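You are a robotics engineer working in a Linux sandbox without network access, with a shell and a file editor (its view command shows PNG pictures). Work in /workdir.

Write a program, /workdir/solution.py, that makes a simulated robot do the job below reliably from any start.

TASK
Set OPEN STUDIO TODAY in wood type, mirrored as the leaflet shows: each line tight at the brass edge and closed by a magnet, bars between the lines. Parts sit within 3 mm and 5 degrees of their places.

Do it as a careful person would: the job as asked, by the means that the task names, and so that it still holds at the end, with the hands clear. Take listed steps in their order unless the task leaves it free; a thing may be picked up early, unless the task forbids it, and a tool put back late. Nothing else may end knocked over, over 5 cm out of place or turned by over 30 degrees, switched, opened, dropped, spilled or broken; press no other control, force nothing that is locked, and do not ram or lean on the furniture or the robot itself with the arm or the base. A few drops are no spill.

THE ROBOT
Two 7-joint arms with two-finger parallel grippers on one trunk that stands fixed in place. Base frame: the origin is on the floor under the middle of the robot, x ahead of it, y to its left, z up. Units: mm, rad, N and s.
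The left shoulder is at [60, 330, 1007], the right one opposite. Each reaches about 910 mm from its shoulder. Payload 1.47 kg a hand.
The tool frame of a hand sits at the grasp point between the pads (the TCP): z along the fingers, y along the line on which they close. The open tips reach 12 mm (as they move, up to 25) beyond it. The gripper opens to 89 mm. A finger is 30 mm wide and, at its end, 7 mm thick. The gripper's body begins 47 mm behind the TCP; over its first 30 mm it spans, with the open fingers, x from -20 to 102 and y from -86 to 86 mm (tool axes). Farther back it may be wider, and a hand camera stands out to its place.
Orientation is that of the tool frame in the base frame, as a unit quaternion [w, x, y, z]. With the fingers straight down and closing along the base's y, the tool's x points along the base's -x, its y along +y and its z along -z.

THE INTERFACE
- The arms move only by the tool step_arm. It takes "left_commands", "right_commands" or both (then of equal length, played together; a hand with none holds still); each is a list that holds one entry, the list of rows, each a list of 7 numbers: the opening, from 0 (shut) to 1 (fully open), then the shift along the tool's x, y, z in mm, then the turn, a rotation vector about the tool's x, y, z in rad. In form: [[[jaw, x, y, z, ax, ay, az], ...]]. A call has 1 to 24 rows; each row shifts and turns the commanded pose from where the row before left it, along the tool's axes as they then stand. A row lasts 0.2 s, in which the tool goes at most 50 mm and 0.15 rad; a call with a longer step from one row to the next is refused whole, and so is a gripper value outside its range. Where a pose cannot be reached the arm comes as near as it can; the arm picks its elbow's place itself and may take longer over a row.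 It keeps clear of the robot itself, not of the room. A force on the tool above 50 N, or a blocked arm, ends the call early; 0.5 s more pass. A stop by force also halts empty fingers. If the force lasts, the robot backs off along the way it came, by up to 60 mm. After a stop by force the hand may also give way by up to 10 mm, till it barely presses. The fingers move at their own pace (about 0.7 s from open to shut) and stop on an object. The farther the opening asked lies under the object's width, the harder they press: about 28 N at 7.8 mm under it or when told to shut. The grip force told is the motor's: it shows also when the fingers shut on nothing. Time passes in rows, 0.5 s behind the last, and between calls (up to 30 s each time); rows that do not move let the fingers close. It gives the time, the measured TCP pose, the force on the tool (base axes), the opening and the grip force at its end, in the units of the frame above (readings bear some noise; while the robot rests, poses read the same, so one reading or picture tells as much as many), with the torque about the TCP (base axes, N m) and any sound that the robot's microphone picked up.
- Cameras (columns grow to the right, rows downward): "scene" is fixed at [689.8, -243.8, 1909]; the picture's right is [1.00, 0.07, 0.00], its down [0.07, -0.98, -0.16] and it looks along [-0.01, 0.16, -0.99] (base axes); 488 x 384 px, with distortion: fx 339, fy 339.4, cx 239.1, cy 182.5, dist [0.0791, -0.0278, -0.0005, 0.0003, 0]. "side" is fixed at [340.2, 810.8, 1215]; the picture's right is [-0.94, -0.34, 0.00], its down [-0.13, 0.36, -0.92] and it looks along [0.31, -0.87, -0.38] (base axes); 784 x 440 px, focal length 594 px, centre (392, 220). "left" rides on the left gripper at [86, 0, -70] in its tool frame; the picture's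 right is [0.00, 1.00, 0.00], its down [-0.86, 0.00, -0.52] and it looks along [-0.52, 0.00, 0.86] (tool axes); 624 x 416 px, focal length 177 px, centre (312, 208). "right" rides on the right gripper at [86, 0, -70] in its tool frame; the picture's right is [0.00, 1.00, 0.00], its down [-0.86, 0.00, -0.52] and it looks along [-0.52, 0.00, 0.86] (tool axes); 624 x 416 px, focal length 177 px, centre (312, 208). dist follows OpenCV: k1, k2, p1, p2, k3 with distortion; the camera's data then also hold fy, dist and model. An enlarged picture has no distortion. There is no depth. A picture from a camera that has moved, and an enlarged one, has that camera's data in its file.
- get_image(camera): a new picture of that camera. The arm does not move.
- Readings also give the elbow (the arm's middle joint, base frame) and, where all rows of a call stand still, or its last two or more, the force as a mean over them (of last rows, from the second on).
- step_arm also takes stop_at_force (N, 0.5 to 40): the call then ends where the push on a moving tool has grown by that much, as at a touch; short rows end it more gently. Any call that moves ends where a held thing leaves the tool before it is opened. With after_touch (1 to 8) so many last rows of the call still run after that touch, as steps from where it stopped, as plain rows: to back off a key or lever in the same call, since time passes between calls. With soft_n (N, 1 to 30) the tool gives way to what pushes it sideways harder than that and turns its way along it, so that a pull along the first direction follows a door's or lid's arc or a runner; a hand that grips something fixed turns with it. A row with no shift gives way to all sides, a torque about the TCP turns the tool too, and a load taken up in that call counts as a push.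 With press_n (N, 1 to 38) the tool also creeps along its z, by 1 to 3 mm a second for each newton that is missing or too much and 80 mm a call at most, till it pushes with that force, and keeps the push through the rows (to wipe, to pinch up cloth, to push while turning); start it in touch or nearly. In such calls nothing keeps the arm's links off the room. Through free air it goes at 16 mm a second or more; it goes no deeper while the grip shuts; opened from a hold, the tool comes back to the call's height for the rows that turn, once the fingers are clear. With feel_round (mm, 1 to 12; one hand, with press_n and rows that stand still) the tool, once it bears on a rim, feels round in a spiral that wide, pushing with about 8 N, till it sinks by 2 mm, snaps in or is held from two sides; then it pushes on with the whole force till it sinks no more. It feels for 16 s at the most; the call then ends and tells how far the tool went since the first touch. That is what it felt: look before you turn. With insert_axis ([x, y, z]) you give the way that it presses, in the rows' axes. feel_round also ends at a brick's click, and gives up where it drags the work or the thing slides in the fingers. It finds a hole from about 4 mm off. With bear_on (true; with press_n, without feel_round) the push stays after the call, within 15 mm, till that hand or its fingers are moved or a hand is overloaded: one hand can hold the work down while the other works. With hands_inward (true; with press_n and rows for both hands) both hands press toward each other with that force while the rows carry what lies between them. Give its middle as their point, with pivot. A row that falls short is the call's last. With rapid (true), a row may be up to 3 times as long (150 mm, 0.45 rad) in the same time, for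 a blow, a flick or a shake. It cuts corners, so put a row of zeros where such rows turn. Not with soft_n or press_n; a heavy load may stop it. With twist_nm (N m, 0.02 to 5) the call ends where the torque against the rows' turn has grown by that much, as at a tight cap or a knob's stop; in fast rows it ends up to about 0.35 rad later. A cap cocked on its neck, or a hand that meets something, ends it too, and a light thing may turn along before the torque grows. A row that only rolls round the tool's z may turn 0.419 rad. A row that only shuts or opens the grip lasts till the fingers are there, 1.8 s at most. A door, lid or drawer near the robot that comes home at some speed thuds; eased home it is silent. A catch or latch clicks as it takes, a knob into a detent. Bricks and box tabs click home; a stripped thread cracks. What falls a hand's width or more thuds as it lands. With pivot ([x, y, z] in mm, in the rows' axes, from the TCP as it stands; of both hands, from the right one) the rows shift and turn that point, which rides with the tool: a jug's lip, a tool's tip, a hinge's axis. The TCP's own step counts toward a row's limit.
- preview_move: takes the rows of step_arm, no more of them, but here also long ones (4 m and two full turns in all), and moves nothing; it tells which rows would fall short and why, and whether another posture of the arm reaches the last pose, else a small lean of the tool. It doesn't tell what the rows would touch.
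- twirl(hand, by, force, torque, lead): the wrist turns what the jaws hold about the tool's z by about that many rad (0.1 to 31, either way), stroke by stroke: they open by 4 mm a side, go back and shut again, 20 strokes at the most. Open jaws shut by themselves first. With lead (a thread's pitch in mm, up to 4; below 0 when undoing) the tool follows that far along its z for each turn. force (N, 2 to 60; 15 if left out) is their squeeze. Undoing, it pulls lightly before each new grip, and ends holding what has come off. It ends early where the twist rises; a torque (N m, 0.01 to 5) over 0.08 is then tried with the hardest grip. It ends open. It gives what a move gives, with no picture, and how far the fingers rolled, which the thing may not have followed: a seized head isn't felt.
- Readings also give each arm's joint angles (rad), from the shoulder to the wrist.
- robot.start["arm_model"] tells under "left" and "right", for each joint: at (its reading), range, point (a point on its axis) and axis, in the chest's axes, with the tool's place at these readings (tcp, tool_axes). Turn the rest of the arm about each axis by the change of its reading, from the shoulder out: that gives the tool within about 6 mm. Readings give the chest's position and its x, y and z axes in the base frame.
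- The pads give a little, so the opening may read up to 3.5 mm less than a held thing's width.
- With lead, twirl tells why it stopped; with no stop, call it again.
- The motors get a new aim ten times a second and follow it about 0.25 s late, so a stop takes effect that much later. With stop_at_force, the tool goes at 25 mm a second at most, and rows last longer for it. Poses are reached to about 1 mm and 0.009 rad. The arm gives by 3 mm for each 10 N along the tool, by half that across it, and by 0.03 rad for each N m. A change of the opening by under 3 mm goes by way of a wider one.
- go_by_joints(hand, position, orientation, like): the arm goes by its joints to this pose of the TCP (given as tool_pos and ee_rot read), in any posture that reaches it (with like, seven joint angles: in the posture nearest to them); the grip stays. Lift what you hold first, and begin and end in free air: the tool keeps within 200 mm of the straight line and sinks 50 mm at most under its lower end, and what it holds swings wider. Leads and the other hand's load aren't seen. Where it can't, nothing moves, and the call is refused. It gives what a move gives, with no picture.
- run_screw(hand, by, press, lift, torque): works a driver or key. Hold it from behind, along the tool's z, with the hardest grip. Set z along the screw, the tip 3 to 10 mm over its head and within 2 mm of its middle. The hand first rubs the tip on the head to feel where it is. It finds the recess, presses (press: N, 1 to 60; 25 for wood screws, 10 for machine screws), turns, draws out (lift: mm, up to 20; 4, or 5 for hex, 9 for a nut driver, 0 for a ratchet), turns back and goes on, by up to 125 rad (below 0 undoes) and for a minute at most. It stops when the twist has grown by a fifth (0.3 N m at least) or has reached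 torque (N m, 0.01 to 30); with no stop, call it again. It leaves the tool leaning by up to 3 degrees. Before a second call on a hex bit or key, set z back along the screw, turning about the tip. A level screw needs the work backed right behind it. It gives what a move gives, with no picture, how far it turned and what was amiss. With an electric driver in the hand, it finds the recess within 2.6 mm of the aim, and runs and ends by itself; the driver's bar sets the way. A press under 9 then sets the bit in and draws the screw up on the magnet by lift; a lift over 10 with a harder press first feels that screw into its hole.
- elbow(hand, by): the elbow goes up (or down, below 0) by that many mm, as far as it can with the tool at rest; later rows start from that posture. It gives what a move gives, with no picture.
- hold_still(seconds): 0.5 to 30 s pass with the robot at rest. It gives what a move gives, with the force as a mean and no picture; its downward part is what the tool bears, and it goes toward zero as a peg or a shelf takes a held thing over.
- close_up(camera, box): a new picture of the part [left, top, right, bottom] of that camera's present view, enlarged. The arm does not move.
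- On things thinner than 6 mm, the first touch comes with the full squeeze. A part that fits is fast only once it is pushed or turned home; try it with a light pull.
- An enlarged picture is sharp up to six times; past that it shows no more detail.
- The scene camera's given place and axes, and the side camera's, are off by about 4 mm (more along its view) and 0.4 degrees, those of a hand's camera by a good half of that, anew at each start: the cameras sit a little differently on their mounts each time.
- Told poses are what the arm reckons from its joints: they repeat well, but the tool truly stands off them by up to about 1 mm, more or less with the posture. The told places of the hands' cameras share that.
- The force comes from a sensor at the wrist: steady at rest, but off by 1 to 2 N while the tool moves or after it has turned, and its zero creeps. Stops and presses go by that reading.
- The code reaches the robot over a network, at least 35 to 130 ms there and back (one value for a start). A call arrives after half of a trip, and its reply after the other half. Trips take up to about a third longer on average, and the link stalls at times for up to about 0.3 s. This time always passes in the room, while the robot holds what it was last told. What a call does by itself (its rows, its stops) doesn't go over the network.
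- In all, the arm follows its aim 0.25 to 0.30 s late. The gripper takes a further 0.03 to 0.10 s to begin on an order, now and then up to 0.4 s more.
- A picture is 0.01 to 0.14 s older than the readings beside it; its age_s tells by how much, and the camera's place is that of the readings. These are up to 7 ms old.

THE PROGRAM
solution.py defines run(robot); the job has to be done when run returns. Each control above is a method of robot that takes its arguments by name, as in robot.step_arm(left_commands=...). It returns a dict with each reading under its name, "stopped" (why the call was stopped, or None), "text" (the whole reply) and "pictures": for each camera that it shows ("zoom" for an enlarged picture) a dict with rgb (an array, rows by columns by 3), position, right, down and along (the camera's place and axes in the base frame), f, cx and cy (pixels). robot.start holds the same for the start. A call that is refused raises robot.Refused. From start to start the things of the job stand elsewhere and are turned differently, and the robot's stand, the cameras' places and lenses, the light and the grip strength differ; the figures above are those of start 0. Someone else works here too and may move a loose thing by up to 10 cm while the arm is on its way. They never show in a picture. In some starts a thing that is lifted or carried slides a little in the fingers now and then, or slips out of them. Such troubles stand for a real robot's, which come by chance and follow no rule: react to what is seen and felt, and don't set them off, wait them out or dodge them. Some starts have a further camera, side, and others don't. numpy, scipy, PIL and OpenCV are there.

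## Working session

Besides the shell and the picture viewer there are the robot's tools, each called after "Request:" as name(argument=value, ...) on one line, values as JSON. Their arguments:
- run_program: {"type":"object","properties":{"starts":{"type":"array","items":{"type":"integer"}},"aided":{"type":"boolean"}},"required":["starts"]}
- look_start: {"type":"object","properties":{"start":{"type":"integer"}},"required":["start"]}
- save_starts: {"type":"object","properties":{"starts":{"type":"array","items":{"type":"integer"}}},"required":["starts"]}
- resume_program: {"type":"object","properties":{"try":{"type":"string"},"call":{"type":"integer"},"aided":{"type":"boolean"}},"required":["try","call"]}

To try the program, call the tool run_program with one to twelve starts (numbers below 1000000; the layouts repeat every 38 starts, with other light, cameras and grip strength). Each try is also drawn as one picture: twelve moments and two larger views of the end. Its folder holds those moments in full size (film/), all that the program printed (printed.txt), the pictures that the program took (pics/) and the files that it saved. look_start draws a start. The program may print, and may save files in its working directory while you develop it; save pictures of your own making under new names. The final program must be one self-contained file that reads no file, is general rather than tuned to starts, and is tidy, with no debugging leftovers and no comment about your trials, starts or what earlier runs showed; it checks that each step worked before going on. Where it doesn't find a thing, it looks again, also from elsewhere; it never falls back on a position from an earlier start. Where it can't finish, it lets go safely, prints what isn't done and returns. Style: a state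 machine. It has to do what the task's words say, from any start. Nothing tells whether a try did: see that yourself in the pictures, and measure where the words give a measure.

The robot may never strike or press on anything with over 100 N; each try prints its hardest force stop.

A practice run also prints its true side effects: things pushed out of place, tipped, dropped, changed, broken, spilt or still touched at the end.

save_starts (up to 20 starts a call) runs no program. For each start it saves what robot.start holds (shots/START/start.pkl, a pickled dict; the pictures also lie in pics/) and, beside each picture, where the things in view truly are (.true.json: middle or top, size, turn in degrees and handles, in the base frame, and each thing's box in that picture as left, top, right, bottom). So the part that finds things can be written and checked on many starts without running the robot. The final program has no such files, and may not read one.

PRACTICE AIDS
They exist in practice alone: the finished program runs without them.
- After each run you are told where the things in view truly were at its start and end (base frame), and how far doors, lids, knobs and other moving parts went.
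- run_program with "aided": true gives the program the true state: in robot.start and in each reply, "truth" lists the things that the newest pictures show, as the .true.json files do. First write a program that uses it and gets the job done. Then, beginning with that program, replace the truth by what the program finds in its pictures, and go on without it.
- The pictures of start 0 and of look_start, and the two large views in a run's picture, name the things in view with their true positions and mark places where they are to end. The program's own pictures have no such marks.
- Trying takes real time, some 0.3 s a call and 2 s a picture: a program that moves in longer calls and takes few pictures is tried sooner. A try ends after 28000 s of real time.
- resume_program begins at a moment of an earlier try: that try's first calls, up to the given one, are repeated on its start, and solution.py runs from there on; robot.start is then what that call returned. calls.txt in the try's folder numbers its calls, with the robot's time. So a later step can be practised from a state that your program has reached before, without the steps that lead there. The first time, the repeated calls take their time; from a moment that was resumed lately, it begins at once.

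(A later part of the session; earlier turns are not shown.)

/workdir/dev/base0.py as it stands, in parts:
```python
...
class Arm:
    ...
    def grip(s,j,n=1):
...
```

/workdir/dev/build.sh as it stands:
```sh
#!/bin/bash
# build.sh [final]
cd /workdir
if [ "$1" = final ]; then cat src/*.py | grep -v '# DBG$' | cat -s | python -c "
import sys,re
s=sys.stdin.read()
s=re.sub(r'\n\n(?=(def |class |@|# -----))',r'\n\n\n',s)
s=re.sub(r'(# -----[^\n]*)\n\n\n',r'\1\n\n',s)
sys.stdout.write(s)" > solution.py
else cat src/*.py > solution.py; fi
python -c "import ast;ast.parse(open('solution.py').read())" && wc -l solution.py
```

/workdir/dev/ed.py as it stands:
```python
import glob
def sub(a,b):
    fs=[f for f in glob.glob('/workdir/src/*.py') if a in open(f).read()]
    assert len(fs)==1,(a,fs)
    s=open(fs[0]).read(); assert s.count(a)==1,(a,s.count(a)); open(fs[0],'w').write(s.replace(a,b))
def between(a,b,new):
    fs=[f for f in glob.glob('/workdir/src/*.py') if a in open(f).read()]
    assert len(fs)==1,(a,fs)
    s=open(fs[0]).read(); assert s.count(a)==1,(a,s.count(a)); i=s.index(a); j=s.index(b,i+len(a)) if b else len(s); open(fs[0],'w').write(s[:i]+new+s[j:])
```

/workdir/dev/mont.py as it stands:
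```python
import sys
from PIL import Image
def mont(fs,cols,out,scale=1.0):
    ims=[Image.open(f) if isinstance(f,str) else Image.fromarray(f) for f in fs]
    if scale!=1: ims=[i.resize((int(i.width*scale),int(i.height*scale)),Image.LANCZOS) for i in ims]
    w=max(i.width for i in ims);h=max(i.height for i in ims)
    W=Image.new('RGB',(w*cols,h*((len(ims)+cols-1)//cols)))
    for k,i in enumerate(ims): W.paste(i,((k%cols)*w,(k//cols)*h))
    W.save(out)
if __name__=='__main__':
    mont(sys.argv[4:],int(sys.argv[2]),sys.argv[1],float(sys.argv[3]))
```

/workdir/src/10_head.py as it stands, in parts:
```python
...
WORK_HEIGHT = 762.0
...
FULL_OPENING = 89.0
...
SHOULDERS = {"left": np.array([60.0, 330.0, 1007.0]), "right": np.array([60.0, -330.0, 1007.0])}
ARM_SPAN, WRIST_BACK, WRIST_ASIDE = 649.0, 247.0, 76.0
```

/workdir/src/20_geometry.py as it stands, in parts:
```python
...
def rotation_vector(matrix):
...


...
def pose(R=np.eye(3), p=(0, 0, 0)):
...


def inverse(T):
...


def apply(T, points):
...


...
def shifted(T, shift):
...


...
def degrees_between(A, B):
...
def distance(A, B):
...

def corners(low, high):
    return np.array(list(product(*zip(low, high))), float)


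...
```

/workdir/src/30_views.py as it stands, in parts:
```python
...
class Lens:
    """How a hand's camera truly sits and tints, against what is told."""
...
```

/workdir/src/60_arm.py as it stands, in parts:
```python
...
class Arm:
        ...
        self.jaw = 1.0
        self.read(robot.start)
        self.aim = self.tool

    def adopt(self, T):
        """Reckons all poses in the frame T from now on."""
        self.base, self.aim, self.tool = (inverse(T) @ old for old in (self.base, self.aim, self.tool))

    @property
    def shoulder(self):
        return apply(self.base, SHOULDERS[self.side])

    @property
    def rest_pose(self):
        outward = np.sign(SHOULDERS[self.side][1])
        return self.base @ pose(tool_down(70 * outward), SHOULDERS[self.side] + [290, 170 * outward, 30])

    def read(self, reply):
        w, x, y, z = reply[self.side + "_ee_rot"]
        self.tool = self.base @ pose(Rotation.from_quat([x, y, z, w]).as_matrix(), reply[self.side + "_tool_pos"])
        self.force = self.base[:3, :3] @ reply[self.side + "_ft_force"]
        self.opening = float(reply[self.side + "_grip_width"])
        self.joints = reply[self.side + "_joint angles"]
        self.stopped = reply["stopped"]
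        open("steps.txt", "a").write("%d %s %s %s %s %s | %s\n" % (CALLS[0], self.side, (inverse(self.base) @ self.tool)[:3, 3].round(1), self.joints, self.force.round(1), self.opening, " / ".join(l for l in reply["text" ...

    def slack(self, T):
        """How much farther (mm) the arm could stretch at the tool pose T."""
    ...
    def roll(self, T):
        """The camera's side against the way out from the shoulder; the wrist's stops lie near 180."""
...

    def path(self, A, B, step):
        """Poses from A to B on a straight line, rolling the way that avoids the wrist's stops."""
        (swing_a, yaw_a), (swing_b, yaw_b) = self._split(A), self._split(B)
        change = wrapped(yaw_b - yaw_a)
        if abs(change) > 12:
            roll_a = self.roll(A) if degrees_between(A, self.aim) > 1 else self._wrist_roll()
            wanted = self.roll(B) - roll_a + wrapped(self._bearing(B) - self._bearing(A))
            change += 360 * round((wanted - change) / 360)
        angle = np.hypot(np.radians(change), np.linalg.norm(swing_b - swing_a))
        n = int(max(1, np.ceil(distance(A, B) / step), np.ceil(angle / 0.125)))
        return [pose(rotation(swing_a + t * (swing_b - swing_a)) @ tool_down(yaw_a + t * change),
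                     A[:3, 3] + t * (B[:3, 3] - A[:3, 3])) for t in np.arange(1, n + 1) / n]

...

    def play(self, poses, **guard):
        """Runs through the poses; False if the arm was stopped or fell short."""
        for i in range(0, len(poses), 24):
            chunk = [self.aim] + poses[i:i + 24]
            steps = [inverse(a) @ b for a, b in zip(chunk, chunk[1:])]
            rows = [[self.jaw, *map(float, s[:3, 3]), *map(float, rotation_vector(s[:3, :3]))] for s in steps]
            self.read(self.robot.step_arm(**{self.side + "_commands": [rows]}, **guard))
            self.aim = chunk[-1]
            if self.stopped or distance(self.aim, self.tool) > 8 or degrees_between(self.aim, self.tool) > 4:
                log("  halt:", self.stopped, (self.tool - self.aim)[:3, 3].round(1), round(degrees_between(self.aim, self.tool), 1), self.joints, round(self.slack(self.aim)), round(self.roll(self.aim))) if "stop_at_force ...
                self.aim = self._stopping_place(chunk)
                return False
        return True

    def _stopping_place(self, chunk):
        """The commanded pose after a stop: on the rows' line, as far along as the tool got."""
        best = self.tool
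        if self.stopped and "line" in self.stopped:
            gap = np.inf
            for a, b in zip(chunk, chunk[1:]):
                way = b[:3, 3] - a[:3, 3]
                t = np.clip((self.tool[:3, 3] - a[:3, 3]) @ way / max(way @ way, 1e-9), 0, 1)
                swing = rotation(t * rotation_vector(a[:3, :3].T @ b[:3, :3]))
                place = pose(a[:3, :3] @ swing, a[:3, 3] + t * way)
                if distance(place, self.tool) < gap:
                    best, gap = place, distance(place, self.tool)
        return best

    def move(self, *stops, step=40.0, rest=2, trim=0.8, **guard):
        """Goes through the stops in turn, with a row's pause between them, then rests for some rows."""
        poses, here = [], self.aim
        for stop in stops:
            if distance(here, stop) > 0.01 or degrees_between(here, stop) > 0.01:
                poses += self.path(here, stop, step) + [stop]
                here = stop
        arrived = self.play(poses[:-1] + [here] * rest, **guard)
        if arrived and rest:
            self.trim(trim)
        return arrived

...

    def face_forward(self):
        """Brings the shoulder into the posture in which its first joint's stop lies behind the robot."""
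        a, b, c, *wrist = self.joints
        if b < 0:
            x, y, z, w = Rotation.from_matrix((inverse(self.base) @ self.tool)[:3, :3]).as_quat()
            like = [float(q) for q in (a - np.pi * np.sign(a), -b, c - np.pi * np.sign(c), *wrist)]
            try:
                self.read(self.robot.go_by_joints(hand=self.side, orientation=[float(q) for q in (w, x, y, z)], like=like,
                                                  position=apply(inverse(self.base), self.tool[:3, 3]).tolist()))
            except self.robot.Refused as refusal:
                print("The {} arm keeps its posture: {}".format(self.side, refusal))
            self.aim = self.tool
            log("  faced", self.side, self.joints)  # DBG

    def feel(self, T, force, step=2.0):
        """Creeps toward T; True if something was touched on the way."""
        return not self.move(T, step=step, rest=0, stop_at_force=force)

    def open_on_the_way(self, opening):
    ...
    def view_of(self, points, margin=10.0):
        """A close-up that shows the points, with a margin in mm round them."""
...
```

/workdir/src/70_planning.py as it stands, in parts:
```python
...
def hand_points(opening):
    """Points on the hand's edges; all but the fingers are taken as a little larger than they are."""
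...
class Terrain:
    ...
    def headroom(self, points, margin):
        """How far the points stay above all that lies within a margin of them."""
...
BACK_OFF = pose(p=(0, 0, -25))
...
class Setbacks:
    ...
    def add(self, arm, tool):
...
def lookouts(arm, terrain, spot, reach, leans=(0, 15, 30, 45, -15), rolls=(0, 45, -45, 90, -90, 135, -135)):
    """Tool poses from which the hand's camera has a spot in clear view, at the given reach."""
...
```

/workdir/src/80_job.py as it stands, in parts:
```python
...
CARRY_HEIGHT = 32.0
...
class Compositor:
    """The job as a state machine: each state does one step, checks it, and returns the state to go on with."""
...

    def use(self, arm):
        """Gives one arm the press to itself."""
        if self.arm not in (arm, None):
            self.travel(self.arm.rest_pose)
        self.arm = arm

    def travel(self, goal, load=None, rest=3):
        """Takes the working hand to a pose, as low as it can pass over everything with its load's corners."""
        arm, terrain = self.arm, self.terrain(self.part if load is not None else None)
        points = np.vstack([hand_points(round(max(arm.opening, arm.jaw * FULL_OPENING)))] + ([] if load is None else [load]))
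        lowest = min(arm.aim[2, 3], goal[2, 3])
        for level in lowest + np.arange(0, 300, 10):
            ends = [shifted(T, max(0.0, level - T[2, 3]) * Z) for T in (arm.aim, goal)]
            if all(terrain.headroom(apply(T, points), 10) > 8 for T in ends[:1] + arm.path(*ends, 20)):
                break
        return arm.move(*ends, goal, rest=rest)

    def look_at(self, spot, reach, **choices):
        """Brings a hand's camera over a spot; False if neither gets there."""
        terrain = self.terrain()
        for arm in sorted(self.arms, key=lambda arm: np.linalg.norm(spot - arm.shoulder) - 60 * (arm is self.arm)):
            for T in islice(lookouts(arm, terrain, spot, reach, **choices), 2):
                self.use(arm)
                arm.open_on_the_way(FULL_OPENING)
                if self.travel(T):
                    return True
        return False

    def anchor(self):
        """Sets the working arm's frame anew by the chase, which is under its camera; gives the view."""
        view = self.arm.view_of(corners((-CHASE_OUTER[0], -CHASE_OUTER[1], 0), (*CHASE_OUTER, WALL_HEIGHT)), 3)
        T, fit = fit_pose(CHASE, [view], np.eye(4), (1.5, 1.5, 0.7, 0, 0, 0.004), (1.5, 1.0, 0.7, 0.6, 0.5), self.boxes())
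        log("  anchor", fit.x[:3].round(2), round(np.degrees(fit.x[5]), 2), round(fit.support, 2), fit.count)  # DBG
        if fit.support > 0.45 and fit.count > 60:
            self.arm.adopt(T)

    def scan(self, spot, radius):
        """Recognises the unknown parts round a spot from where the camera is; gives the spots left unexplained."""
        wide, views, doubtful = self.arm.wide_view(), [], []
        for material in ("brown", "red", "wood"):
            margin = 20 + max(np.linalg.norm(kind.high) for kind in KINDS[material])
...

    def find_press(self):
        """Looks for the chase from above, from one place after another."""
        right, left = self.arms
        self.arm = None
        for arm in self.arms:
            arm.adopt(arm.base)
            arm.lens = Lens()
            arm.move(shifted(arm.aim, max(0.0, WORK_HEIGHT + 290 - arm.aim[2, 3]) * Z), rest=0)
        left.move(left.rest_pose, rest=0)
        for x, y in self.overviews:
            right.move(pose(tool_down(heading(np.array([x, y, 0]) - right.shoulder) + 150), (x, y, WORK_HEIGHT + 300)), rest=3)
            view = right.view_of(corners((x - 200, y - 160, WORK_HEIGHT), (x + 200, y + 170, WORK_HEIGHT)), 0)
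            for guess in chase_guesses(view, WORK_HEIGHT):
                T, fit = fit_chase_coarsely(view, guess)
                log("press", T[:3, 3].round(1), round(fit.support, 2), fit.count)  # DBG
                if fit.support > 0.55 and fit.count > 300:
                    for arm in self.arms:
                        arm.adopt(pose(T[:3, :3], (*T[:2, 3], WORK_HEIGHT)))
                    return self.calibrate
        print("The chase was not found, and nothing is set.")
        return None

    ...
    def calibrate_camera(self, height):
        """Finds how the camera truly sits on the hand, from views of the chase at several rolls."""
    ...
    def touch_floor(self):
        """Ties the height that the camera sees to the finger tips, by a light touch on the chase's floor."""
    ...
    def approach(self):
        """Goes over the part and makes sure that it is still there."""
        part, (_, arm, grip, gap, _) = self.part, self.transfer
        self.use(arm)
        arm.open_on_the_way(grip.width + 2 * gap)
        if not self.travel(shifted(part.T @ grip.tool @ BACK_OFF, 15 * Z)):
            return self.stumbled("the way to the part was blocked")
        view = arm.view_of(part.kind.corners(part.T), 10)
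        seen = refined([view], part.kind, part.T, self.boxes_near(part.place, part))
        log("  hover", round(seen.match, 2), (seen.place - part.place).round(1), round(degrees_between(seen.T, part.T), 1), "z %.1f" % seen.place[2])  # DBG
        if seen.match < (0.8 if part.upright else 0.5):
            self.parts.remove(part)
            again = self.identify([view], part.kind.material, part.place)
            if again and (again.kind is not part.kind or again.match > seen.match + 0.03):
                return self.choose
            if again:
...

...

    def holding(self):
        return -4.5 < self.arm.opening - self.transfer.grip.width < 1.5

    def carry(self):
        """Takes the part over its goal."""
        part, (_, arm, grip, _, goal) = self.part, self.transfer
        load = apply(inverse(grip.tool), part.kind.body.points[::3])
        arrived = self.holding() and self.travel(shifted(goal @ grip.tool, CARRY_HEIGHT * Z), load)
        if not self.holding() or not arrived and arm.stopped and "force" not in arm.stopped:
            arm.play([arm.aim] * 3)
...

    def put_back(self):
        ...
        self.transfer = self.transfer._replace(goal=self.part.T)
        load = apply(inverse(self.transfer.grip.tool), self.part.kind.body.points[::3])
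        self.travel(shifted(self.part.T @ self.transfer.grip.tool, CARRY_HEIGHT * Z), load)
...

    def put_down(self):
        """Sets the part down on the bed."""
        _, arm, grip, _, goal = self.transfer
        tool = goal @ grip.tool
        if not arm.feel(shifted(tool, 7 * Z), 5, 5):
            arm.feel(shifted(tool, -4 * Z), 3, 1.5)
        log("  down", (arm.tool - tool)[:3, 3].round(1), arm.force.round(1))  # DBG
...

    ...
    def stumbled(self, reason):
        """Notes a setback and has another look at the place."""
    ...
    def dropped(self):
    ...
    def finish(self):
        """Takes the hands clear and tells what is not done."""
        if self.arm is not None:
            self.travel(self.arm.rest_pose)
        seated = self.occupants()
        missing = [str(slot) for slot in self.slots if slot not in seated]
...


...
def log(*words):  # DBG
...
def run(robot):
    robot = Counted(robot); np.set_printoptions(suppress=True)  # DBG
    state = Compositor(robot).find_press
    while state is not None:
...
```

```bash
cd /workdir && python - <<'E'
exec(open('dev/ed.py').read())
sub('''ARM_SPAN, WRIST_BACK, WRIST_ASIDE = 649.0, 247.0, 76.0
''','''ARM_SPAN, WRIST_BACK, WRIST_ASIDE = 649.0, 247.0, 76.0
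ELBOW_OUT, ELBOW_UP = (-2.4, 0.85, 2.3, 2.27, -0.6, 1.55, 1.3), (-0.5, -0.45, 0.0, 2.3, 0.0, 1.3, 0.7)
''')
between('''    def face_forward(self):''','''    def feel(self''','''    def swing_to_rest(self, posture):
        """Goes to the rest pose by the joints, into the posture nearest to the given one; False if that is refused."""
        rest = inverse(self.base) @ self.rest_pose
        x, y, z, w = Rotation.from_matrix(rest[:3, :3]).as_quat().tolist()
        try:
            self.read(self.robot.go_by_joints(hand=self.side, position=rest[:3, 3].tolist(), orientation=[w, x, y, z],
                                              like=list(posture)))
        except self.robot.Refused:
            log("  swing refused", self.side, self.joints)  # DBG
            return False
        self.aim = self.tool
        log("  swung", self.side, self.joints)  # DBG
        return self.resting

''')
sub('''    def read(self, reply):''','''    @property
    def resting(self):
        return distance(self.tool, self.rest_pose) < 40

    def read(self, reply):''')
sub('''        self.stopped = reply["stopped"]
''','''        self.stopped, self.fell_short = reply["stopped"], "out of reach" in reply["text"]
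''')
sub('def path(self, A, B, step):','def path(self, A, B, step, turn_step=0.125):')
sub('np.ceil(angle / 0.125)','np.ceil(angle / turn_step)')
between('''    def play(self, poses, **guard):''','''    def _stopping_place''','''    def _commands(self, poses):
        steps = [inverse(a) @ b for a, b in zip(poses, poses[1:])]
        rows = [[self.jaw, *step[:3, 3].tolist(), *rotation_vector(step[:3, :3]).tolist()] for step in steps]
        return {self.side + "_commands": [rows]}

    def can_follow(self, *stops):
        """Whether the arm, as it stands, would get through all the stops."""
        poses = [self.aim]
        for stop in stops:
            if differ(poses[-1], stop):
                poses += self.path(poses[-1], stop, 500, 0.9)
        try:
            text = self.robot.preview_move(**self._commands(poses[:25]))["text"] if poses[1:] else ""
        except self.robot.Refused:
            log("  preview refused")  # DBG
            return False
        log("  preview", text[:230], self.joints) if "fall short" in text else 0  # DBG
        return "fall short" not in text

    def play(self, poses, **guard):
        """Runs through the poses; False if the arm was stopped or fell short."""
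        for i in range(0, len(poses), 24):
            chunk = [self.aim] + poses[i:i + 24]
            self.read(self.robot.step_arm(**self._commands(chunk), **guard))
            self.aim = chunk[-1]
            if self.stopped or self.fell_short or distance(self.aim, self.tool) > 25:
                log("  halt:", self.stopped, (self.tool - self.aim)[:3, 3].round(1), round(degrees_between(self.aim, self.tool), 1), self.joints, round(self.slack(self.aim)), round(self.roll(self.aim))) if "stop_at_force" not in guard or "as was asked" not in str(self.stopped) else 0  # DBG
                self.aim = self._stopping_place(chunk)
                return False
        return True

''')
sub('''            if distance(here, stop) > 0.01 or degrees_between(here, stop) > 0.01:''','''            if differ(here, stop):''')
sub('''def corners(low, high):''','''def differ(A, B):
    return distance(A, B) > 0.01 or degrees_between(A, B) > 0.01


def corners(low, high):''')
between('''    def use(self, arm):''','''    def anchor(self):''','''    def use(self, arm):
        """Gives one arm the press to itself; False if the other cannot make way."""
        if self.arm not in (arm, None) and not self.park():
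            return False
        self.arm = arm
        return True

    def route(self, start, goal, load=None):
        """The stops on the lowest way on which the working hand, and the points of its load, pass over everything."""
        arm, terrain = self.arm, self.terrain(None if load is None else self.part)
        points = hand_points(round(max(arm.opening, arm.jaw * FULL_OPENING)))
        points = points if load is None else np.vstack([points, load])
        for level in min(start[2, 3], goal[2, 3]) + np.arange(0, 300, 10):
            ends = [shifted(T, max(0.0, level - T[2, 3]) * Z) for T in (start, goal)]
            if all(terrain.headroom(apply(T, points), 10) > 10 for T in ends[:1] + arm.path(*ends, 20)):
                break
        return ends + [goal]

    def travel(self, goal, load=None, onward=()):
        """Takes the working hand to a pose, provided that it can get there and through the onward stops."""
        stops = self.route(self.arm.aim, goal, load)
        return self.arm.can_follow(*stops, *onward) and self.arm.move(*stops, rest=3)

    def reach(self, goal, load=None, onward=()):
        """Travels to a pose; if need be, the arm first takes up another posture at its rest pose."""
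        arm, arm.stopped = self.arm, None
        for posture in (ELBOW_OUT, ELBOW_UP):
            if self.travel(goal, load, onward):
                return True
            if arm.stopped or not self.park(load):
                return False
            arm.swing_to_rest(posture)
        return self.travel(goal, load, onward)

    def park(self, load=None):
        """Takes the working hand to its rest pose, by another way where the straight one is barred."""
        arm = self.arm
        if arm.resting or self.travel(arm.rest_pose, load):
            return True
        for share, lift in ((0.5, 0), (0.25, 40), (0.0, 100)):
            way = (arm.rest_pose - arm.aim)[:3, 3]
            if self.travel(shifted(arm.aim, share * way + lift * Z), load) and self.travel(arm.rest_pose, load):
                return True
        return arm.aim[2, 3] > 130 and any(arm.swing_to_rest(posture) for posture in (ELBOW_OUT, ELBOW_UP))

    def look_at(self, spot, reach, **choices):
        """Brings a hand's camera over a spot; False if neither gets there."""
        terrain = self.terrain()
        arms = sorted(self.arms, key=lambda arm: np.linalg.norm(spot - arm.shoulder) - 60 * (arm is self.arm))
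        for go, count, arm in [(self.travel, 6, arms[0]), (self.reach, 1, arms[0]), (self.reach, 3, arms[1])]:
            for T in islice(lookouts(arm, terrain, spot, reach, **choices), count):
                arm.open_on_the_way(FULL_OPENING)
                if self.use(arm) and go(T):
                    return True
        return False

''')
between('''    def find_press(self):''','''        for x, y in self.overviews:''','''    def stow(self):
        """Takes both hands to their rest poses, from which the way to the press is open."""
        self.arm = None
        for arm in self.arms:
            arm.adopt(arm.base)
            arm.lens = Lens()
            arm.move(shifted(arm.aim, max(0.0, WORK_HEIGHT + 290 - arm.aim[2, 3]) * Z), rest=0)
            arm.move(arm.rest_pose)
            if not arm.swing_to_rest(ELBOW_OUT) and not arm.swing_to_rest(ELBOW_UP) and not arm.resting:
                print("The {} arm cannot make way, and nothing is set.".format(arm.side))
                return None
        return self.find_press

    def find_press(self):
        """Looks for the chase from above, from one place after another."""
        right = self.arm = self.arms[0]
''')
sub('''            self.use(arm)
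            if not any(self.calibrate_camera(height) for height in (150, 180)) or not self.touch_floor():
                return self.find_press''','''            if not (self.use(arm) and any(self.calibrate_camera(height) for height in (150, 180)) and self.touch_floor()):
                return self.stow''')
sub('Compositor(robot).find_press','Compositor(robot).stow')
between('''        part, (_, arm, grip, gap, _) = self.part, self.transfer
        self.use(arm)''','''        view = arm.view_of(part.kind.corners(part.T), 10)''','''        part, (_, arm, grip, gap, goal) = self.part, self.transfer
        if not self.use(arm):
            return self.finish
        arm.open_on_the_way(grip.width + 2 * gap)
        tool, last = part.T @ grip.tool, goal @ grip.tool
        onward = [tool] + self.route(shifted(tool, 15 * Z), shifted(last, CARRY_HEIGHT * Z), self.load) + [last]
        if not self.reach(shifted(tool @ BACK_OFF, 15 * Z), onward=onward):
            if arm.stopped:
                return self.stumbled("the way to the part was blocked")
            self.setbacks.add(arm, tool)
            return self.choose
''')
between('''        part, (_, arm, grip, _, goal) = self.part, self.transfer
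        load =''','''        if not self.holding() or not arrived''','''        _, arm, grip, _, goal = self.transfer
        tool = goal @ grip.tool
        arrived = self.holding() and self.reach(shifted(tool, CARRY_HEIGHT * Z), self.load, [tool])
''')
between('''        load = apply(inverse(self.transfer.grip.tool), self.part.kind.body.points[::3])''','''    def put_down(self):''','''        self.reach(shifted(self.part.T @ self.transfer.grip.tool, CARRY_HEIGHT * Z), self.load)
        return self.put_down if self.holding() else self.dropped()

''')
sub('''    def holding(self):''','''    @property
    def load(self):
        """Points on the part as it is to be held, in the tool's frame."""
        return apply(inverse(self.transfer.grip.tool), self.part.kind.body.points[::3])

    def holding(self):''')
sub('''        if self.arm is not None:
            self.travel(self.arm.rest_pose)
        seated''','''        self.park()
        seated''')
E
dev/build.sh; grep -v -E "anchor|above|found|hover|in hand" runs/015_start0/log.txt | awk '$1>200 && $1<345' | cut -c1-140
```

```text
1917 solution.py
207  665   lowered [0.14 0.31 2.93] drop 3.1 [-0.9 -0.5  3.1] False
208  670   pushed 1.2 [-1.1 -1.6  2.9] True
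209  675   pushed -0.7 [0.4 2.2 3.4] False
213  682   measured N 0.79 [-0.59 -0.13  0.  ] 0.0 True
213  685 the magnet of OPEN <- magnet at (9, -307) right cost 1.1 gap 7.0 to [58. 21. 11.] lean 5
219  708   shut 36.0 of 36.0 [-0.7  1.7 -1.6] [0.  0.1 0.1]
222  726   halt: None [-3.8 -8.9 -2.9] 5.1 [3.056, -1.442, -1.628, 0.745, -1.379, 1.578, -0.82] 8 71
226  750   down [-0.7  0.3 -1.6] [0.3 0.1 0.1]
229  759 the magnet of OPEN <- magnet at (8, -309) right cost 1.1 gap 7.0 to [58. 21. 11.] lean 5
235  783   shut 36.0 of 36.0 [-0.6  1.2  0.3] [-0.1 -0.1  0.3]
238  800   halt: None [-2.9 -8.2  0.7] 4.3 [3.061, -1.443, -1.613, 0.735, -1.388, 1.585, 2.15] 8 -109
242  821   down [0.3 0.2 0.8] [-0.1 -0.3  0.4]
245  830 the magnet of OPEN <- magnet at (71, -319) right cost 1.2 gap 7.0 to [58. 21. 11.] lean 10
251  853   shut 36.0 of 36.0 [ 0.3 -0.4  0.3] [-0.2  0.2  0.4]
260  888   lowered [-0.4   0.79 -0.43] drop 0.3 [0.2 0.2 0.3] True
261  894   pushed -1.12 [ 0.9  4.5 -0.4] False
265  903   measured N 0.94 [-0.35 -0.53  0.  ] 0.3 True
265  903   measured magnet 0.98 [ 0.26 -0.51 -0.01] 0.5 True
265  904 the S of STUDIO <- S at (181, -224) right cost 5.7 gap 7.0 to [   0. -160.    8.] lean 30
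271  926   shut 0.0 of 22.0 [-1.2  0.3 -1.2] [ 0.1 -0.  -0.2]
273  929    None [2.506, -1.581, -1.639, 0.97, -1.391, 1.004, 2.838]
276  939 the S of STUDIO <- S at (229, -184) right cost 8.6 gap 7.0 to [   0. -160.    8.] lean 50
281  953   shut 22.0 of 22.0 [-0.8  0.2 -1.1] [ 0.1 -0.   0.2]
286  978   down [-0.1 -0.3 -1. ] [-0.2 -0.1  0.4]
289  985 the S of STUDIO <- S at (0, -160) right cost 0.0 gap 7.0 to [  0. -77.  12.] lean 0
294 1001   shut 40.0 of 40.0 [-0.4  0.1 -0.1] [ 0.3 -0.   0.1]
302 1029   lowered [0.16 0.57 8.32] drop 1.3 [-0.4  0.2 -0.5] True
309 1050   lowered [-0.42 -0.01  1.92] drop 2.1 [ 0.   0.1 -0.2] False
310 1056   pushed 0.89 [ 0.2  0.3 -0.4] True
311 1061   pushed 0.4 [ 1.3  6.9 -1.1] False
315 1071   measured S 1.0 [-0.25  0.16  0.  ] 0.3 True
315 1072 the T of STUDIO <- T at (-97, 255) right cost 1.7 gap 4.0 to [  0. -55.  12.] lean 10
316 1081   halt: None [ 16.9 -54.3   1.3] 18.2 [3.06, -1.422, -1.571, 1.356, -1.543, 1.511, 1.197] 69 -22
316 1081    None [3.06, -1.422, -1.571, 1.356, -1.543, 1.511, 1.197]
323 1105 the T of STUDIO <- T at (-99, 255) right cost 1.4 gap 7.0 to [  0. -55.  12.] lean 10
326 1130   halt: None [ -9.4 -37.   11.1] 15.3 [3.061, -1.419, -1.539, 1.428, -1.557, 1.529, -1.918] 71 158
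326 1130    None [3.061, -1.419, -1.539, 1.428, -1.557, 1.529, -1.918]
334 1165 the T of STUDIO <- T at (-18, 272) left cost 4.0 gap 7.0 to [-70. 160.   8.] lean 0
339 1181   shut 40.0 of 40.0 [-0.  -3.3 -0.1] [-0.   0.2  0.2]
343 1203   down [-1.  -3.2  0.2] [ 0.3 -0.4  0.2]
```

Request:
run_program(starts=[14,17,24,27,30,36])

```text
start 14: the program ran to its end; ended at 1181 s after 758 calls; force stops 0; side effects: none; picture: runs/017_start14/film.png
truly, at the start (base frame, mm): spacing bar middle [677.0, -152.0, 764.0], turned 0.0 degrees; spacing bar middle [677.0, 142.0, 764.0], turned 0.0 degrees; letter o block middle [589.0, 389.0, 762.0], turned 69.0 degrees; letter p block middle [758.0, -267.0, 770.0], turned -141.0 degrees; letter e block middle [616.0, 190.0, 770.0], turned -6.0 degrees; letter n block middle [625.0, -278.0, 770.0], turned 55.0 degrees; red block magnet middle [749.0, 316.0, 769.0], turned -90.0 degrees; letter s block middle [858.0, -430.0, 762.0], turned -2.0 degrees; letter t block middle [740.0, 354.0, 770.0], turned 89.0 degrees; letter u block middle [702.0, -204.0, 770.0], turned -70.0 degrees; letter d block middle [600.0, 257.0, 770.0], turned 17.0 degrees; letter i block middle [832.0, -117.0, 762.0], turned -49.0 degrees; letter o block middle [658.0, 206.0, 770.0], turned -170.0 degrees; red block magnet middle [749.0, -326.0, 769.0], turned -90.0 degrees; letter t block middle [676.0, 388.0, 760.0], turned 48.0 degrees; letter o block middle [685.0, -429.0, 762.0], turned 174.0 degrees
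truly, at the end (base frame, mm): spacing bar middle [648.0, -6.0, 768.0], turned 90.0 degrees; spacing bar middle [706.0, -6.0, 768.0], turned -90.0 degrees; letter o block middle [677.0, 23.0, 774.0], turned -90.0 degrees; letter p block middle [736.0, -61.0, 774.0], turned -90.0 degrees; letter e block middle [736.0, -39.0, 774.0], turned -90.0 degrees; letter n block middle [736.0, -15.0, 774.0], turned -90.0 degrees; red block magnet middle [735.0, 11.0, 773.0], turned -90.0 degrees; letter s block middle [677.0, -87.0, 774.0], turned 90.0 degrees; letter t block middle [677.0, -66.0, 774.0], turned -90.0 degrees; letter u block middle [677.0, -42.0, 774.0], turned -90.0 degrees; letter d block middle [677.0, -16.0, 774.0], turned -90.0 degrees; letter i block middle [677.0, 3.0, 774.0], turned -90.0 degrees; letter o block middle [618.0, -65.0, 774.0], turned 90.0 degrees; red block magnet middle [616.0, 38.0, 773.0], turned 90.0 degrees; letter t block middle [618.0, -88.0, 774.0], turned -90.0 degrees; letter o block middle [736.0, -85.0, 774.0], turned -90.0 degrees
Trying again for the D of STUDIO: the grip was not the part's width.
Trying again for the I of STUDIO: the part left the fingers.
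Trying again for the O of TODAY: the part left the fingers.
All three lines are set and closed.

start 17: the program ran to its end; ended at 878 s after 581 calls; force stops 0; side effects: none; picture: runs/017_start17/film.png
truly, at the start (base frame, mm): spacing bar middle [627.0, -252.0, 764.0], turned 0.0 degrees; spacing bar middle [627.0, 42.0, 764.0], turned 0.0 degrees; letter o block middle [629.0, 233.0, 770.0], turned -154.0 degrees; letter p block middle [700.0, -514.0, 762.0], turned 178.0 degrees; letter e block middle [588.0, 88.0, 770.0], turned -32.0 degrees; letter n block middle [555.0, -367.0, 770.0], turned -90.0 degrees; red block magnet middle [710.0, 212.0, 769.0], turned -125.0 degrees; letter s block middle [769.0, -210.0, 761.0], turned 169.0 degrees; letter t block middle [772.0, -143.0, 762.0], turned 55.0 degrees; letter u block middle [709.0, -345.0, 770.0], turned -51.0 degrees; letter d block middle [573.0, 271.0, 762.0], turned -79.0 degrees; letter i block middle [780.0, -402.0, 762.0], turned -180.0 degrees; letter o block middle [710.0, 102.0, 770.0], turned 167.0 degrees; red block magnet middle [699.0, -426.0, 769.0], turned -90.0 degrees; letter t block middle [522.0, 207.0, 770.0], turned 154.0 degrees; letter o block middle [613.0, -303.0, 770.0], turned 179.0 degrees
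truly, at the end (base frame, mm): spacing bar middle [598.0, -105.0, 768.0], turned 90.0 degrees; spacing bar middle [657.0, -106.0, 768.0], turned 90.0 degrees; letter o block middle [627.0, -77.0, 774.0], turned 90.0 degrees; letter p block middle [686.0, -161.0, 774.0], turned -90.0 degrees; letter e block middle [686.0, -139.0, 774.0], turned -90.0 degrees; letter n block middle [686.0, -115.0, 774.0], turned 90.0 degrees; red block magnet middle [626.0, -52.0, 773.0], turned 90.0 degrees; letter s block middle [627.0, -187.0, 774.0], turned -90.0 degrees; letter t block middle [627.0, -166.0, 774.0], turned -90.0 degrees; letter u block middle [627.0, -142.0, 774.0], turned -90.0 degrees; letter d block middle [568.0, -139.0, 774.0], turned -90.0 degrees; letter i block middle [627.0, -97.0, 774.0], turned 90.0 degrees; letter o block middle [568.0, -164.0, 774.0], turned 90.0 degrees; red block magnet middle [684.0, -89.0, 773.0], turned 90.0 degrees; letter t block middle [568.0, -188.0, 774.0], turned -90.0 degrees; letter o block middle [686.0, -185.0, 774.0], turned 90.0 degrees
Trying again for the S of STUDIO: the part is not where it was.
All three lines are set and closed.

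start 24: the program ran to its end; ended at 480 s after 368 calls; force stops 0; side effects: none; picture: runs/017_start24/film.png
truly, at the start (base frame, mm): spacing bar middle [614.0, -242.0, 764.0], turned -157.0 degrees; spacing bar middle [627.0, 92.0, 764.0], turned 0.0 degrees; letter o block middle [610.0, 243.0, 770.0], turned 178.0 degrees; letter p block middle [675.0, -331.0, 770.0], turned -93.0 degrees; letter e block middle [549.0, 344.0, 762.0], turned -159.0 degrees; letter n block middle [573.0, -326.0, 770.0], turned -11.0 degrees; red block magnet middle [699.0, 266.0, 769.0], turned -90.0 degrees; letter s block middle [794.0, -381.0, 762.0], turned 36.0 degrees; letter t block middle [637.0, 331.0, 760.0], turned -95.0 degrees; letter u block middle [561.0, -450.0, 762.0], turned 12.0 degrees; letter d block middle [709.0, 336.0, 762.0], turned 13.0 degrees; letter i block middle [764.0, -226.0, 756.0], turned -19.0 degrees; letter o block middle [569.0, 249.0, 770.0], turned -1.0 degrees; red block magnet middle [698.0, -388.0, 769.0], turned -152.0 degrees; letter t block middle [688.0, 151.0, 770.0], turned -167.0 degrees; letter o block middle [630.0, -447.0, 762.0], turned -29.0 degrees
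truly, at the end (base frame, mm): spacing bar middle [657.0, -21.0, 775.0], turned -89.0 degrees; spacing bar middle [627.0, 92.0, 764.0], turned 0.0 degrees; letter o block middle [610.0, 243.0, 770.0], turned 178.0 degrees; letter p block middle [675.0, -331.0, 770.0], turned -93.0 degrees; letter e block middle [549.0, 344.0, 762.0], turned -159.0 degrees; letter n block middle [573.0, -326.0, 770.0], turned -11.0 degrees; red block magnet middle [699.0, 266.0, 769.0], turned -90.0 degrees; letter s block middle [794.0, -381.0, 762.0], turned 36.0 degrees; letter t block middle [637.0, 331.0, 760.0], turned -95.0 degrees; letter u block middle [561.0, -450.0, 762.0], turned 12.0 degrees; letter d block middle [709.0, 336.0, 762.0], turned 13.0 degrees; letter i block middle [764.0, -226.0, 756.0], turned -19.0 degrees; letter o block middle [569.0, 249.0, 770.0], turned -1.0 degrees; red block magnet middle [698.0, -388.0, 769.0], turned -152.0 degrees; letter t block middle [688.0, 151.0, 770.0], turned -167.0 degrees; letter o block middle [630.0, -447.0, 762.0], turned -29.0 degrees
Not set: a bar, a bar, the O of OPEN, the P of OPEN, the E of OPEN, the N of OPEN, the magnet of OPEN, the S of STUDIO, the T of STUDIO, the U of STUDIO, the D of STUDIO, the I of STUDIO, the O of STUDIO, the magnet of STUDIO, the T of TODAY, the O of TODAY, the D of TODAY, the A of TODAY, the Y of TODAY, the magnet of TODAY.

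start 27: the program ran to its end; ended at 1303 s after 947 calls; force stops 0; side effects: none; picture: runs/017_start27/film.png
truly, at the start (base frame, mm): spacing bar middle [377.0, -252.0, 764.0], turned 0.0 degrees; spacing bar middle [377.0, 42.0, 764.0], turned 0.0 degrees; letter o block middle [275.0, 298.0, 762.0], turned -176.0 degrees; letter p block middle [468.0, -500.0, 762.0], turned -51.0 degrees; letter e block middle [363.0, 139.0, 770.0], turned -109.0 degrees; letter n block middle [457.0, -346.0, 770.0], turned 119.0 degrees; red block magnet middle [467.0, 291.0, 761.0], turned -12.0 degrees; letter s block middle [311.0, -493.0, 762.0], turned -123.0 degrees; letter t block middle [536.0, -198.0, 762.0], turned -30.0 degrees; letter u block middle [348.0, -338.0, 770.0], turned -61.0 degrees; letter d block middle [440.0, 205.0, 770.0], turned 97.0 degrees; letter i block middle [545.0, -378.0, 762.0], turned -153.0 degrees; letter o block middle [273.0, 197.0, 770.0], turned 89.0 degrees; red block magnet middle [434.0, -422.0, 769.0], turned 101.0 degrees; letter t block middle [334.0, 215.0, 770.0], turned 88.0 degrees; letter o block middle [535.0, -287.0, 762.0], turned -122.0 degrees
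truly, at the end (base frame, mm): spacing bar middle [408.0, -107.0, 768.0], turned 88.0 degrees; spacing bar middle [349.0, -105.0, 768.0], turned 88.0 degrees; letter o block middle [318.0, -163.0, 774.0], turned -92.0 degrees; letter p block middle [435.0, -163.0, 774.0], turned -92.0 degrees; letter e block middle [436.0, -141.0, 774.0], turned -92.0 degrees; letter n block middle [436.0, -117.0, 774.0], turned -92.0 degrees; red block magnet middle [494.0, 187.0, 769.0], turned -180.0 degrees; letter s block middle [376.0, -187.0, 774.0], turned 88.0 degrees; letter t block middle [376.0, -166.0, 774.0], turned -92.0 degrees; letter u block middle [377.0, -142.0, 774.0], turned -92.0 degrees; letter d block middle [378.0, -116.0, 774.0], turned -91.0 degrees; letter i block middle [378.0, -97.0, 774.0], turned 89.0 degrees; letter o block middle [379.0, -78.0, 774.0], turned -91.0 degrees; red block magnet middle [437.0, -91.0, 773.0], turned -91.0 degrees; letter t block middle [317.0, -186.0, 774.0], turned -92.0 degrees; letter o block middle [434.0, -187.0, 774.0], turned 88.0 degrees
Trying again for the magnet of OPEN: the part left the fingers.
Not set: the magnet of TODAY.

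start 30: the program ran to its end; ended at 1154 s after 805 calls; force stops 0; side effects: none; picture: runs/017_start30/film.png
truly, at the start (base frame, mm): spacing bar middle [627.0, -202.0, 764.0], turned 0.0 degrees; spacing bar middle [627.0, 92.0, 764.0], turned 0.0 degrees; letter o block middle [627.0, 207.0, 770.0], turned -90.0 degrees; letter p block middle [776.0, -465.0, 762.0], turned -157.0 degrees; letter e block middle [590.0, 157.0, 770.0], turned 143.0 degrees; letter n block middle [568.0, -270.0, 770.0], turned -105.0 degrees; red block magnet middle [687.0, 317.0, 766.0], turned 128.0 degrees; letter s block middle [787.0, -267.0, 762.0], turned 133.0 degrees; letter t block middle [793.0, -65.0, 762.0], turned -22.0 degrees; letter u block middle [626.0, -451.0, 762.0], turned 82.0 degrees; letter d block middle [532.0, 280.0, 770.0], turned 12.0 degrees; letter i block middle [567.0, -455.0, 762.0], turned -58.0 degrees; letter o block middle [555.0, 207.0, 770.0], turned -90.0 degrees; red block magnet middle [699.0, -376.0, 769.0], turned -90.0 degrees; letter t block middle [550.0, 362.0, 762.0], turned -105.0 degrees; letter o block middle [810.0, -140.0, 762.0], turned 41.0 degrees
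truly, at the end (base frame, mm): spacing bar middle [657.0, -55.0, 768.0], turned 90.0 degrees; spacing bar middle [598.0, -55.0, 768.0], turned 90.0 degrees; letter o block middle [686.0, -135.0, 774.0], turned 90.0 degrees; letter p block middle [686.0, -111.0, 774.0], turned -90.0 degrees; letter e block middle [686.0, -89.0, 774.0], turned -90.0 degrees; letter n block middle [686.0, -65.0, 774.0], turned 90.0 degrees; red block magnet middle [568.0, -11.0, 773.0], turned -90.0 degrees; letter s block middle [627.0, -137.0, 774.0], turned 90.0 degrees; letter t block middle [568.0, -138.0, 774.0], turned -90.0 degrees; letter u block middle [627.0, -92.0, 774.0], turned -90.0 degrees; letter d block middle [568.0, -89.0, 774.0], turned -90.0 degrees; letter i block middle [627.0, -47.0, 774.0], turned 90.0 degrees; letter o block middle [627.0, -27.0, 774.0], turned 90.0 degrees; red block magnet middle [685.0, -39.0, 773.0], turned 90.0 degrees; letter t block middle [627.0, -116.0, 774.0], turned -90.0 degrees; letter o block middle [568.0, -114.0, 774.0], turned -90.0 degrees
Trying again for a bar: the part left the fingers.
Trying again for the O of OPEN: the part left the fingers.
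Not set: the magnet of STUDIO.

start 36: the program ran to its end; ended at 862 s after 600 calls; force stops 0; side effects: none; picture: runs/017_start36/film.png
truly, at the start (base frame, mm): spacing bar middle [377.0, -252.0, 764.0], turned 0.0 degrees; spacing bar middle [377.0, 42.0, 764.0], turned 0.0 degrees; letter o block middle [404.0, 281.0, 762.0], turned -162.0 degrees; letter p block middle [411.0, -514.0, 762.0], turned -139.0 degrees; letter e block middle [345.0, 268.0, 767.0], turned -46.0 degrees; letter n block middle [463.0, -503.0, 762.0], turned 180.0 degrees; red block magnet middle [460.0, 268.0, 766.0], turned -128.0 degrees; letter s block middle [406.0, -380.0, 770.0], turned -136.0 degrees; letter t block middle [449.0, 98.0, 770.0], turned -90.0 degrees; letter u block middle [543.0, -381.0, 762.0], turned 110.0 degrees; letter d block middle [327.0, 179.0, 770.0], turned 167.0 degrees; letter i block middle [552.0, -105.0, 762.0], turned -176.0 degrees; letter o block middle [299.0, 121.0, 770.0], turned -116.0 degrees; red block magnet middle [449.0, -446.0, 769.0], turned 32.0 degrees; letter t block middle [391.0, 162.0, 770.0], turned 125.0 degrees; letter o block middle [529.0, -224.0, 762.0], turned -8.0 degrees
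truly, at the end (base frame, mm): spacing bar middle [406.0, -106.0, 768.0], turned 90.0 degrees; spacing bar middle [348.0, -106.0, 768.0], turned 90.0 degrees; letter o block middle [318.0, -165.0, 774.0], turned 90.0 degrees; letter p block middle [436.0, -161.0, 774.0], turned -90.0 degrees; letter e block middle [436.0, -140.0, 774.0], turned -90.0 degrees; letter n block middle [436.0, -116.0, 774.0], turned -90.0 degrees; red block magnet middle [377.0, -53.0, 773.0], turned -90.0 degrees; letter s block middle [377.0, -188.0, 774.0], turned 90.0 degrees; letter t block middle [318.0, -188.0, 774.0], turned -90.0 degrees; letter u block middle [377.0, -142.0, 774.0], turned -90.0 degrees; letter d block middle [318.0, -139.0, 774.0], turned -90.0 degrees; letter i block middle [377.0, -97.0, 774.0], turned 90.0 degrees; letter o block middle [377.0, -78.0, 774.0], turned 90.0 degrees; red block magnet middle [434.0, -90.0, 773.0], turned -90.0 degrees; letter t block middle [377.0, -166.0, 774.0], turned -90.0 degrees; letter o block middle [436.0, -186.0, 774.0], turned 90.0 degrees
Trying again for the U of STUDIO: the part left the fingers.
All three lines are set and closed.
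```

```bash
cd /workdir && ls runs | tail -20 && wc -l src/*.py && cat dev/build.sh && cat dev/lib.py | head -120
```

```text
005_start2
006_start11
007_start11
008_start8
009_start10
010_start31
011_start8
012_start8
013_start8
014_start8
015_start0
015_start31
015_start8
016_start0
017_start14
017_start17
017_start24
017_start27
017_start30
017_start36
   38 src/10_head.py
   44 src/15_type.py
   85 src/20_geometry.py
  192 src/30_views.py
  145 src/40_press.py
   86 src/45_parts.py
  226 src/50_finding.py
  223 src/60_arm.py
  266 src/70_planning.py
  612 src/80_job.py
 1917 total
#!/bin/bash
# build.sh [final]
cd /workdir
if [ "$1" = final ]; then cat src/*.py | grep -v '# DBG$' | cat -s | python -c "
import sys,re
s=sys.stdin.read()
s=re.sub(r'\n\n(?=(def |class |@|# -----))',r'\n\n\n',s)
s=re.sub(r'(# -----[^\n]*)\n\n\n',r'\1\n\n',s)
sys.stdout.write(s)" > solution.py
else cat src/*.py > solution.py; fi
python -c "import ast;ast.parse(open('solution.py').read())" && wc -l solution.py
import glob,pickle,sys,os
sys.path.insert(0,'/workdir/dev')
for f in sorted(glob.glob('/workdir/src/*.py')): exec(compile(open(f).read(),f,'exec'))
from mont import mont
def mkview(d,lens):
    v=View.__new__(View); v.__dict__.update(d); v.rgb=np.asarray(d['rgb'],np.float32); v.lens=lens; v._smooth=None; v._masks={}; return v
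def overlay(v,model,T,blockers=(),im=None,col=(0,255,0)):
    im=v.rgb.astype(np.uint8).copy() if im is None else im
    e=visible_edges(model,v,inverse(v.camera)@T,blockers)
    for u in v.project(apply(T,e.points)): cv2.circle(im,(int(u[0]*16),int(u[1]*16)),14,col,-1,cv2.LINE_AA,4)
    return im
np.set_printoptions(suppress=True,linewidth=170,precision=3)
def load_collect(path):
    D=pickle.load(open(path,'rb')); L={'left':Lens(),'right':Lens()}; TT={}
    for side in L:
        V=[mkview(e[2],L[side]) for e in D['log'] if e[0]=='cal' and e[1]==side]
        T=D['T'].copy(); T[2,3]=762
        balance_white(V,T)
        T,fit=calibrate_lens(V,T); TT[side]=T
        print(side,fit.x[:3],fit.x[3:6]*1000,T[:3,3],heading(T[:3,0]).round(3),round(fit.support,2),fit.count,L[side].gain)
        for v in V:
            T2,f=fit_pose(CHASE,[v],T,(2,2,2,0,0,.01),(1,.7,.5)); print('   ',f.x[:3],np.degrees(f.x[5]).round(3),round(f.support,2))
    return D,L,TT
import json
def picview(path,opening=89,lens=None,base=np.eye(4)):
    j=json.load(open(path.replace('.png','.json'))); j['rgb']=cv2.imread(path)[...,::-1]
    class A: pass
    a=A(); a.base=base; a.opening=opening; a.lens=lens or Lens(); a.tool=np.eye(4)
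    v=View.__new__(View); v.rgb=j['rgb'].astype(np.float32); v.f=j['f']; v.centre=np.array([j['cx'],j['cy']])-.5
    u,_,w=np.linalg.svd(np.c_[j['right'],j['down'],j['along']]); v.told=base@pose(u@w,j['position'])
    v.tool=v.told@inverse(CAMERA_IN_TOOL); v.opening=opening; v.lens=a.lens; v._smooth=None; v._masks={}
    return v
def runviews(run):
    """views of a debug run: list of (call number, view, parts)"""
    run=glob.glob(f'/workdir/runs/{run:03d}_*')[0] if isinstance(run,int) else run
    fs=sorted((f for f in glob.glob(run+'/pics/*.png') if not os.path.basename(f).startswith('000')),key=lambda f:int(os.path.basename(f).split('_')[0]))
    out={}
    with open(run+'/views.pkl','rb') as f:
        nums=[int(l.split()[0]) for l in open(run+'/calls.txt') if l.split()[-1] in('close_up','get_image')]
        for num,path in zip(nums[-len(fs):],fs):
            try: m=pickle.load(f)
            except EOFError: break
            out[num]=(path,m)
    return out
ALLK={k.name:k for ks in KINDS.values() for k in ks}
def getview(R,n):
    path,m=R[n]; L=Lens(); L.offset,L.gain=m['offset'],m['gain']
    v=mkview(dict(rgb=cv2.imread(path)[...,::-1],f=m['f'],centre=m['centre'],told=m['told'],tool=m['tool'],opening=m['opening']),L)
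    return v,[Part(ALLK[k],T,1) for k,T in m['parts']]
def near(parts,p): return [q.box for q in parts if q is not p and np.linalg.norm(q.place-p.place)<45+p.kind.high.max()+q.kind.high.max()]
def diag(v,kind,T,others=(),gamma=.7):
    im=(255*(v.rgb/255)**gamma).astype(np.uint8).copy(); Tc=inverse(v.camera)@T
    e=visible_edges(kind,v,Tc,others)
    u,n,sc,off,st=edge_profiles(v,Tc,e,kind.tint,0.7); o,clear=nearest_edges(off,st,kind.edge_floor)
    close=clear&(np.abs(o)<np.maximum(.45*sc,1.2))
    for a,c,k in zip(u,close,clear): cv2.circle(im,(int(a[0]*16),int(a[1]*16)),22,(0,255,0) if c else (255,255,0) if k else (255,0,255),-1,cv2.LINE_AA,4)
    return im
```

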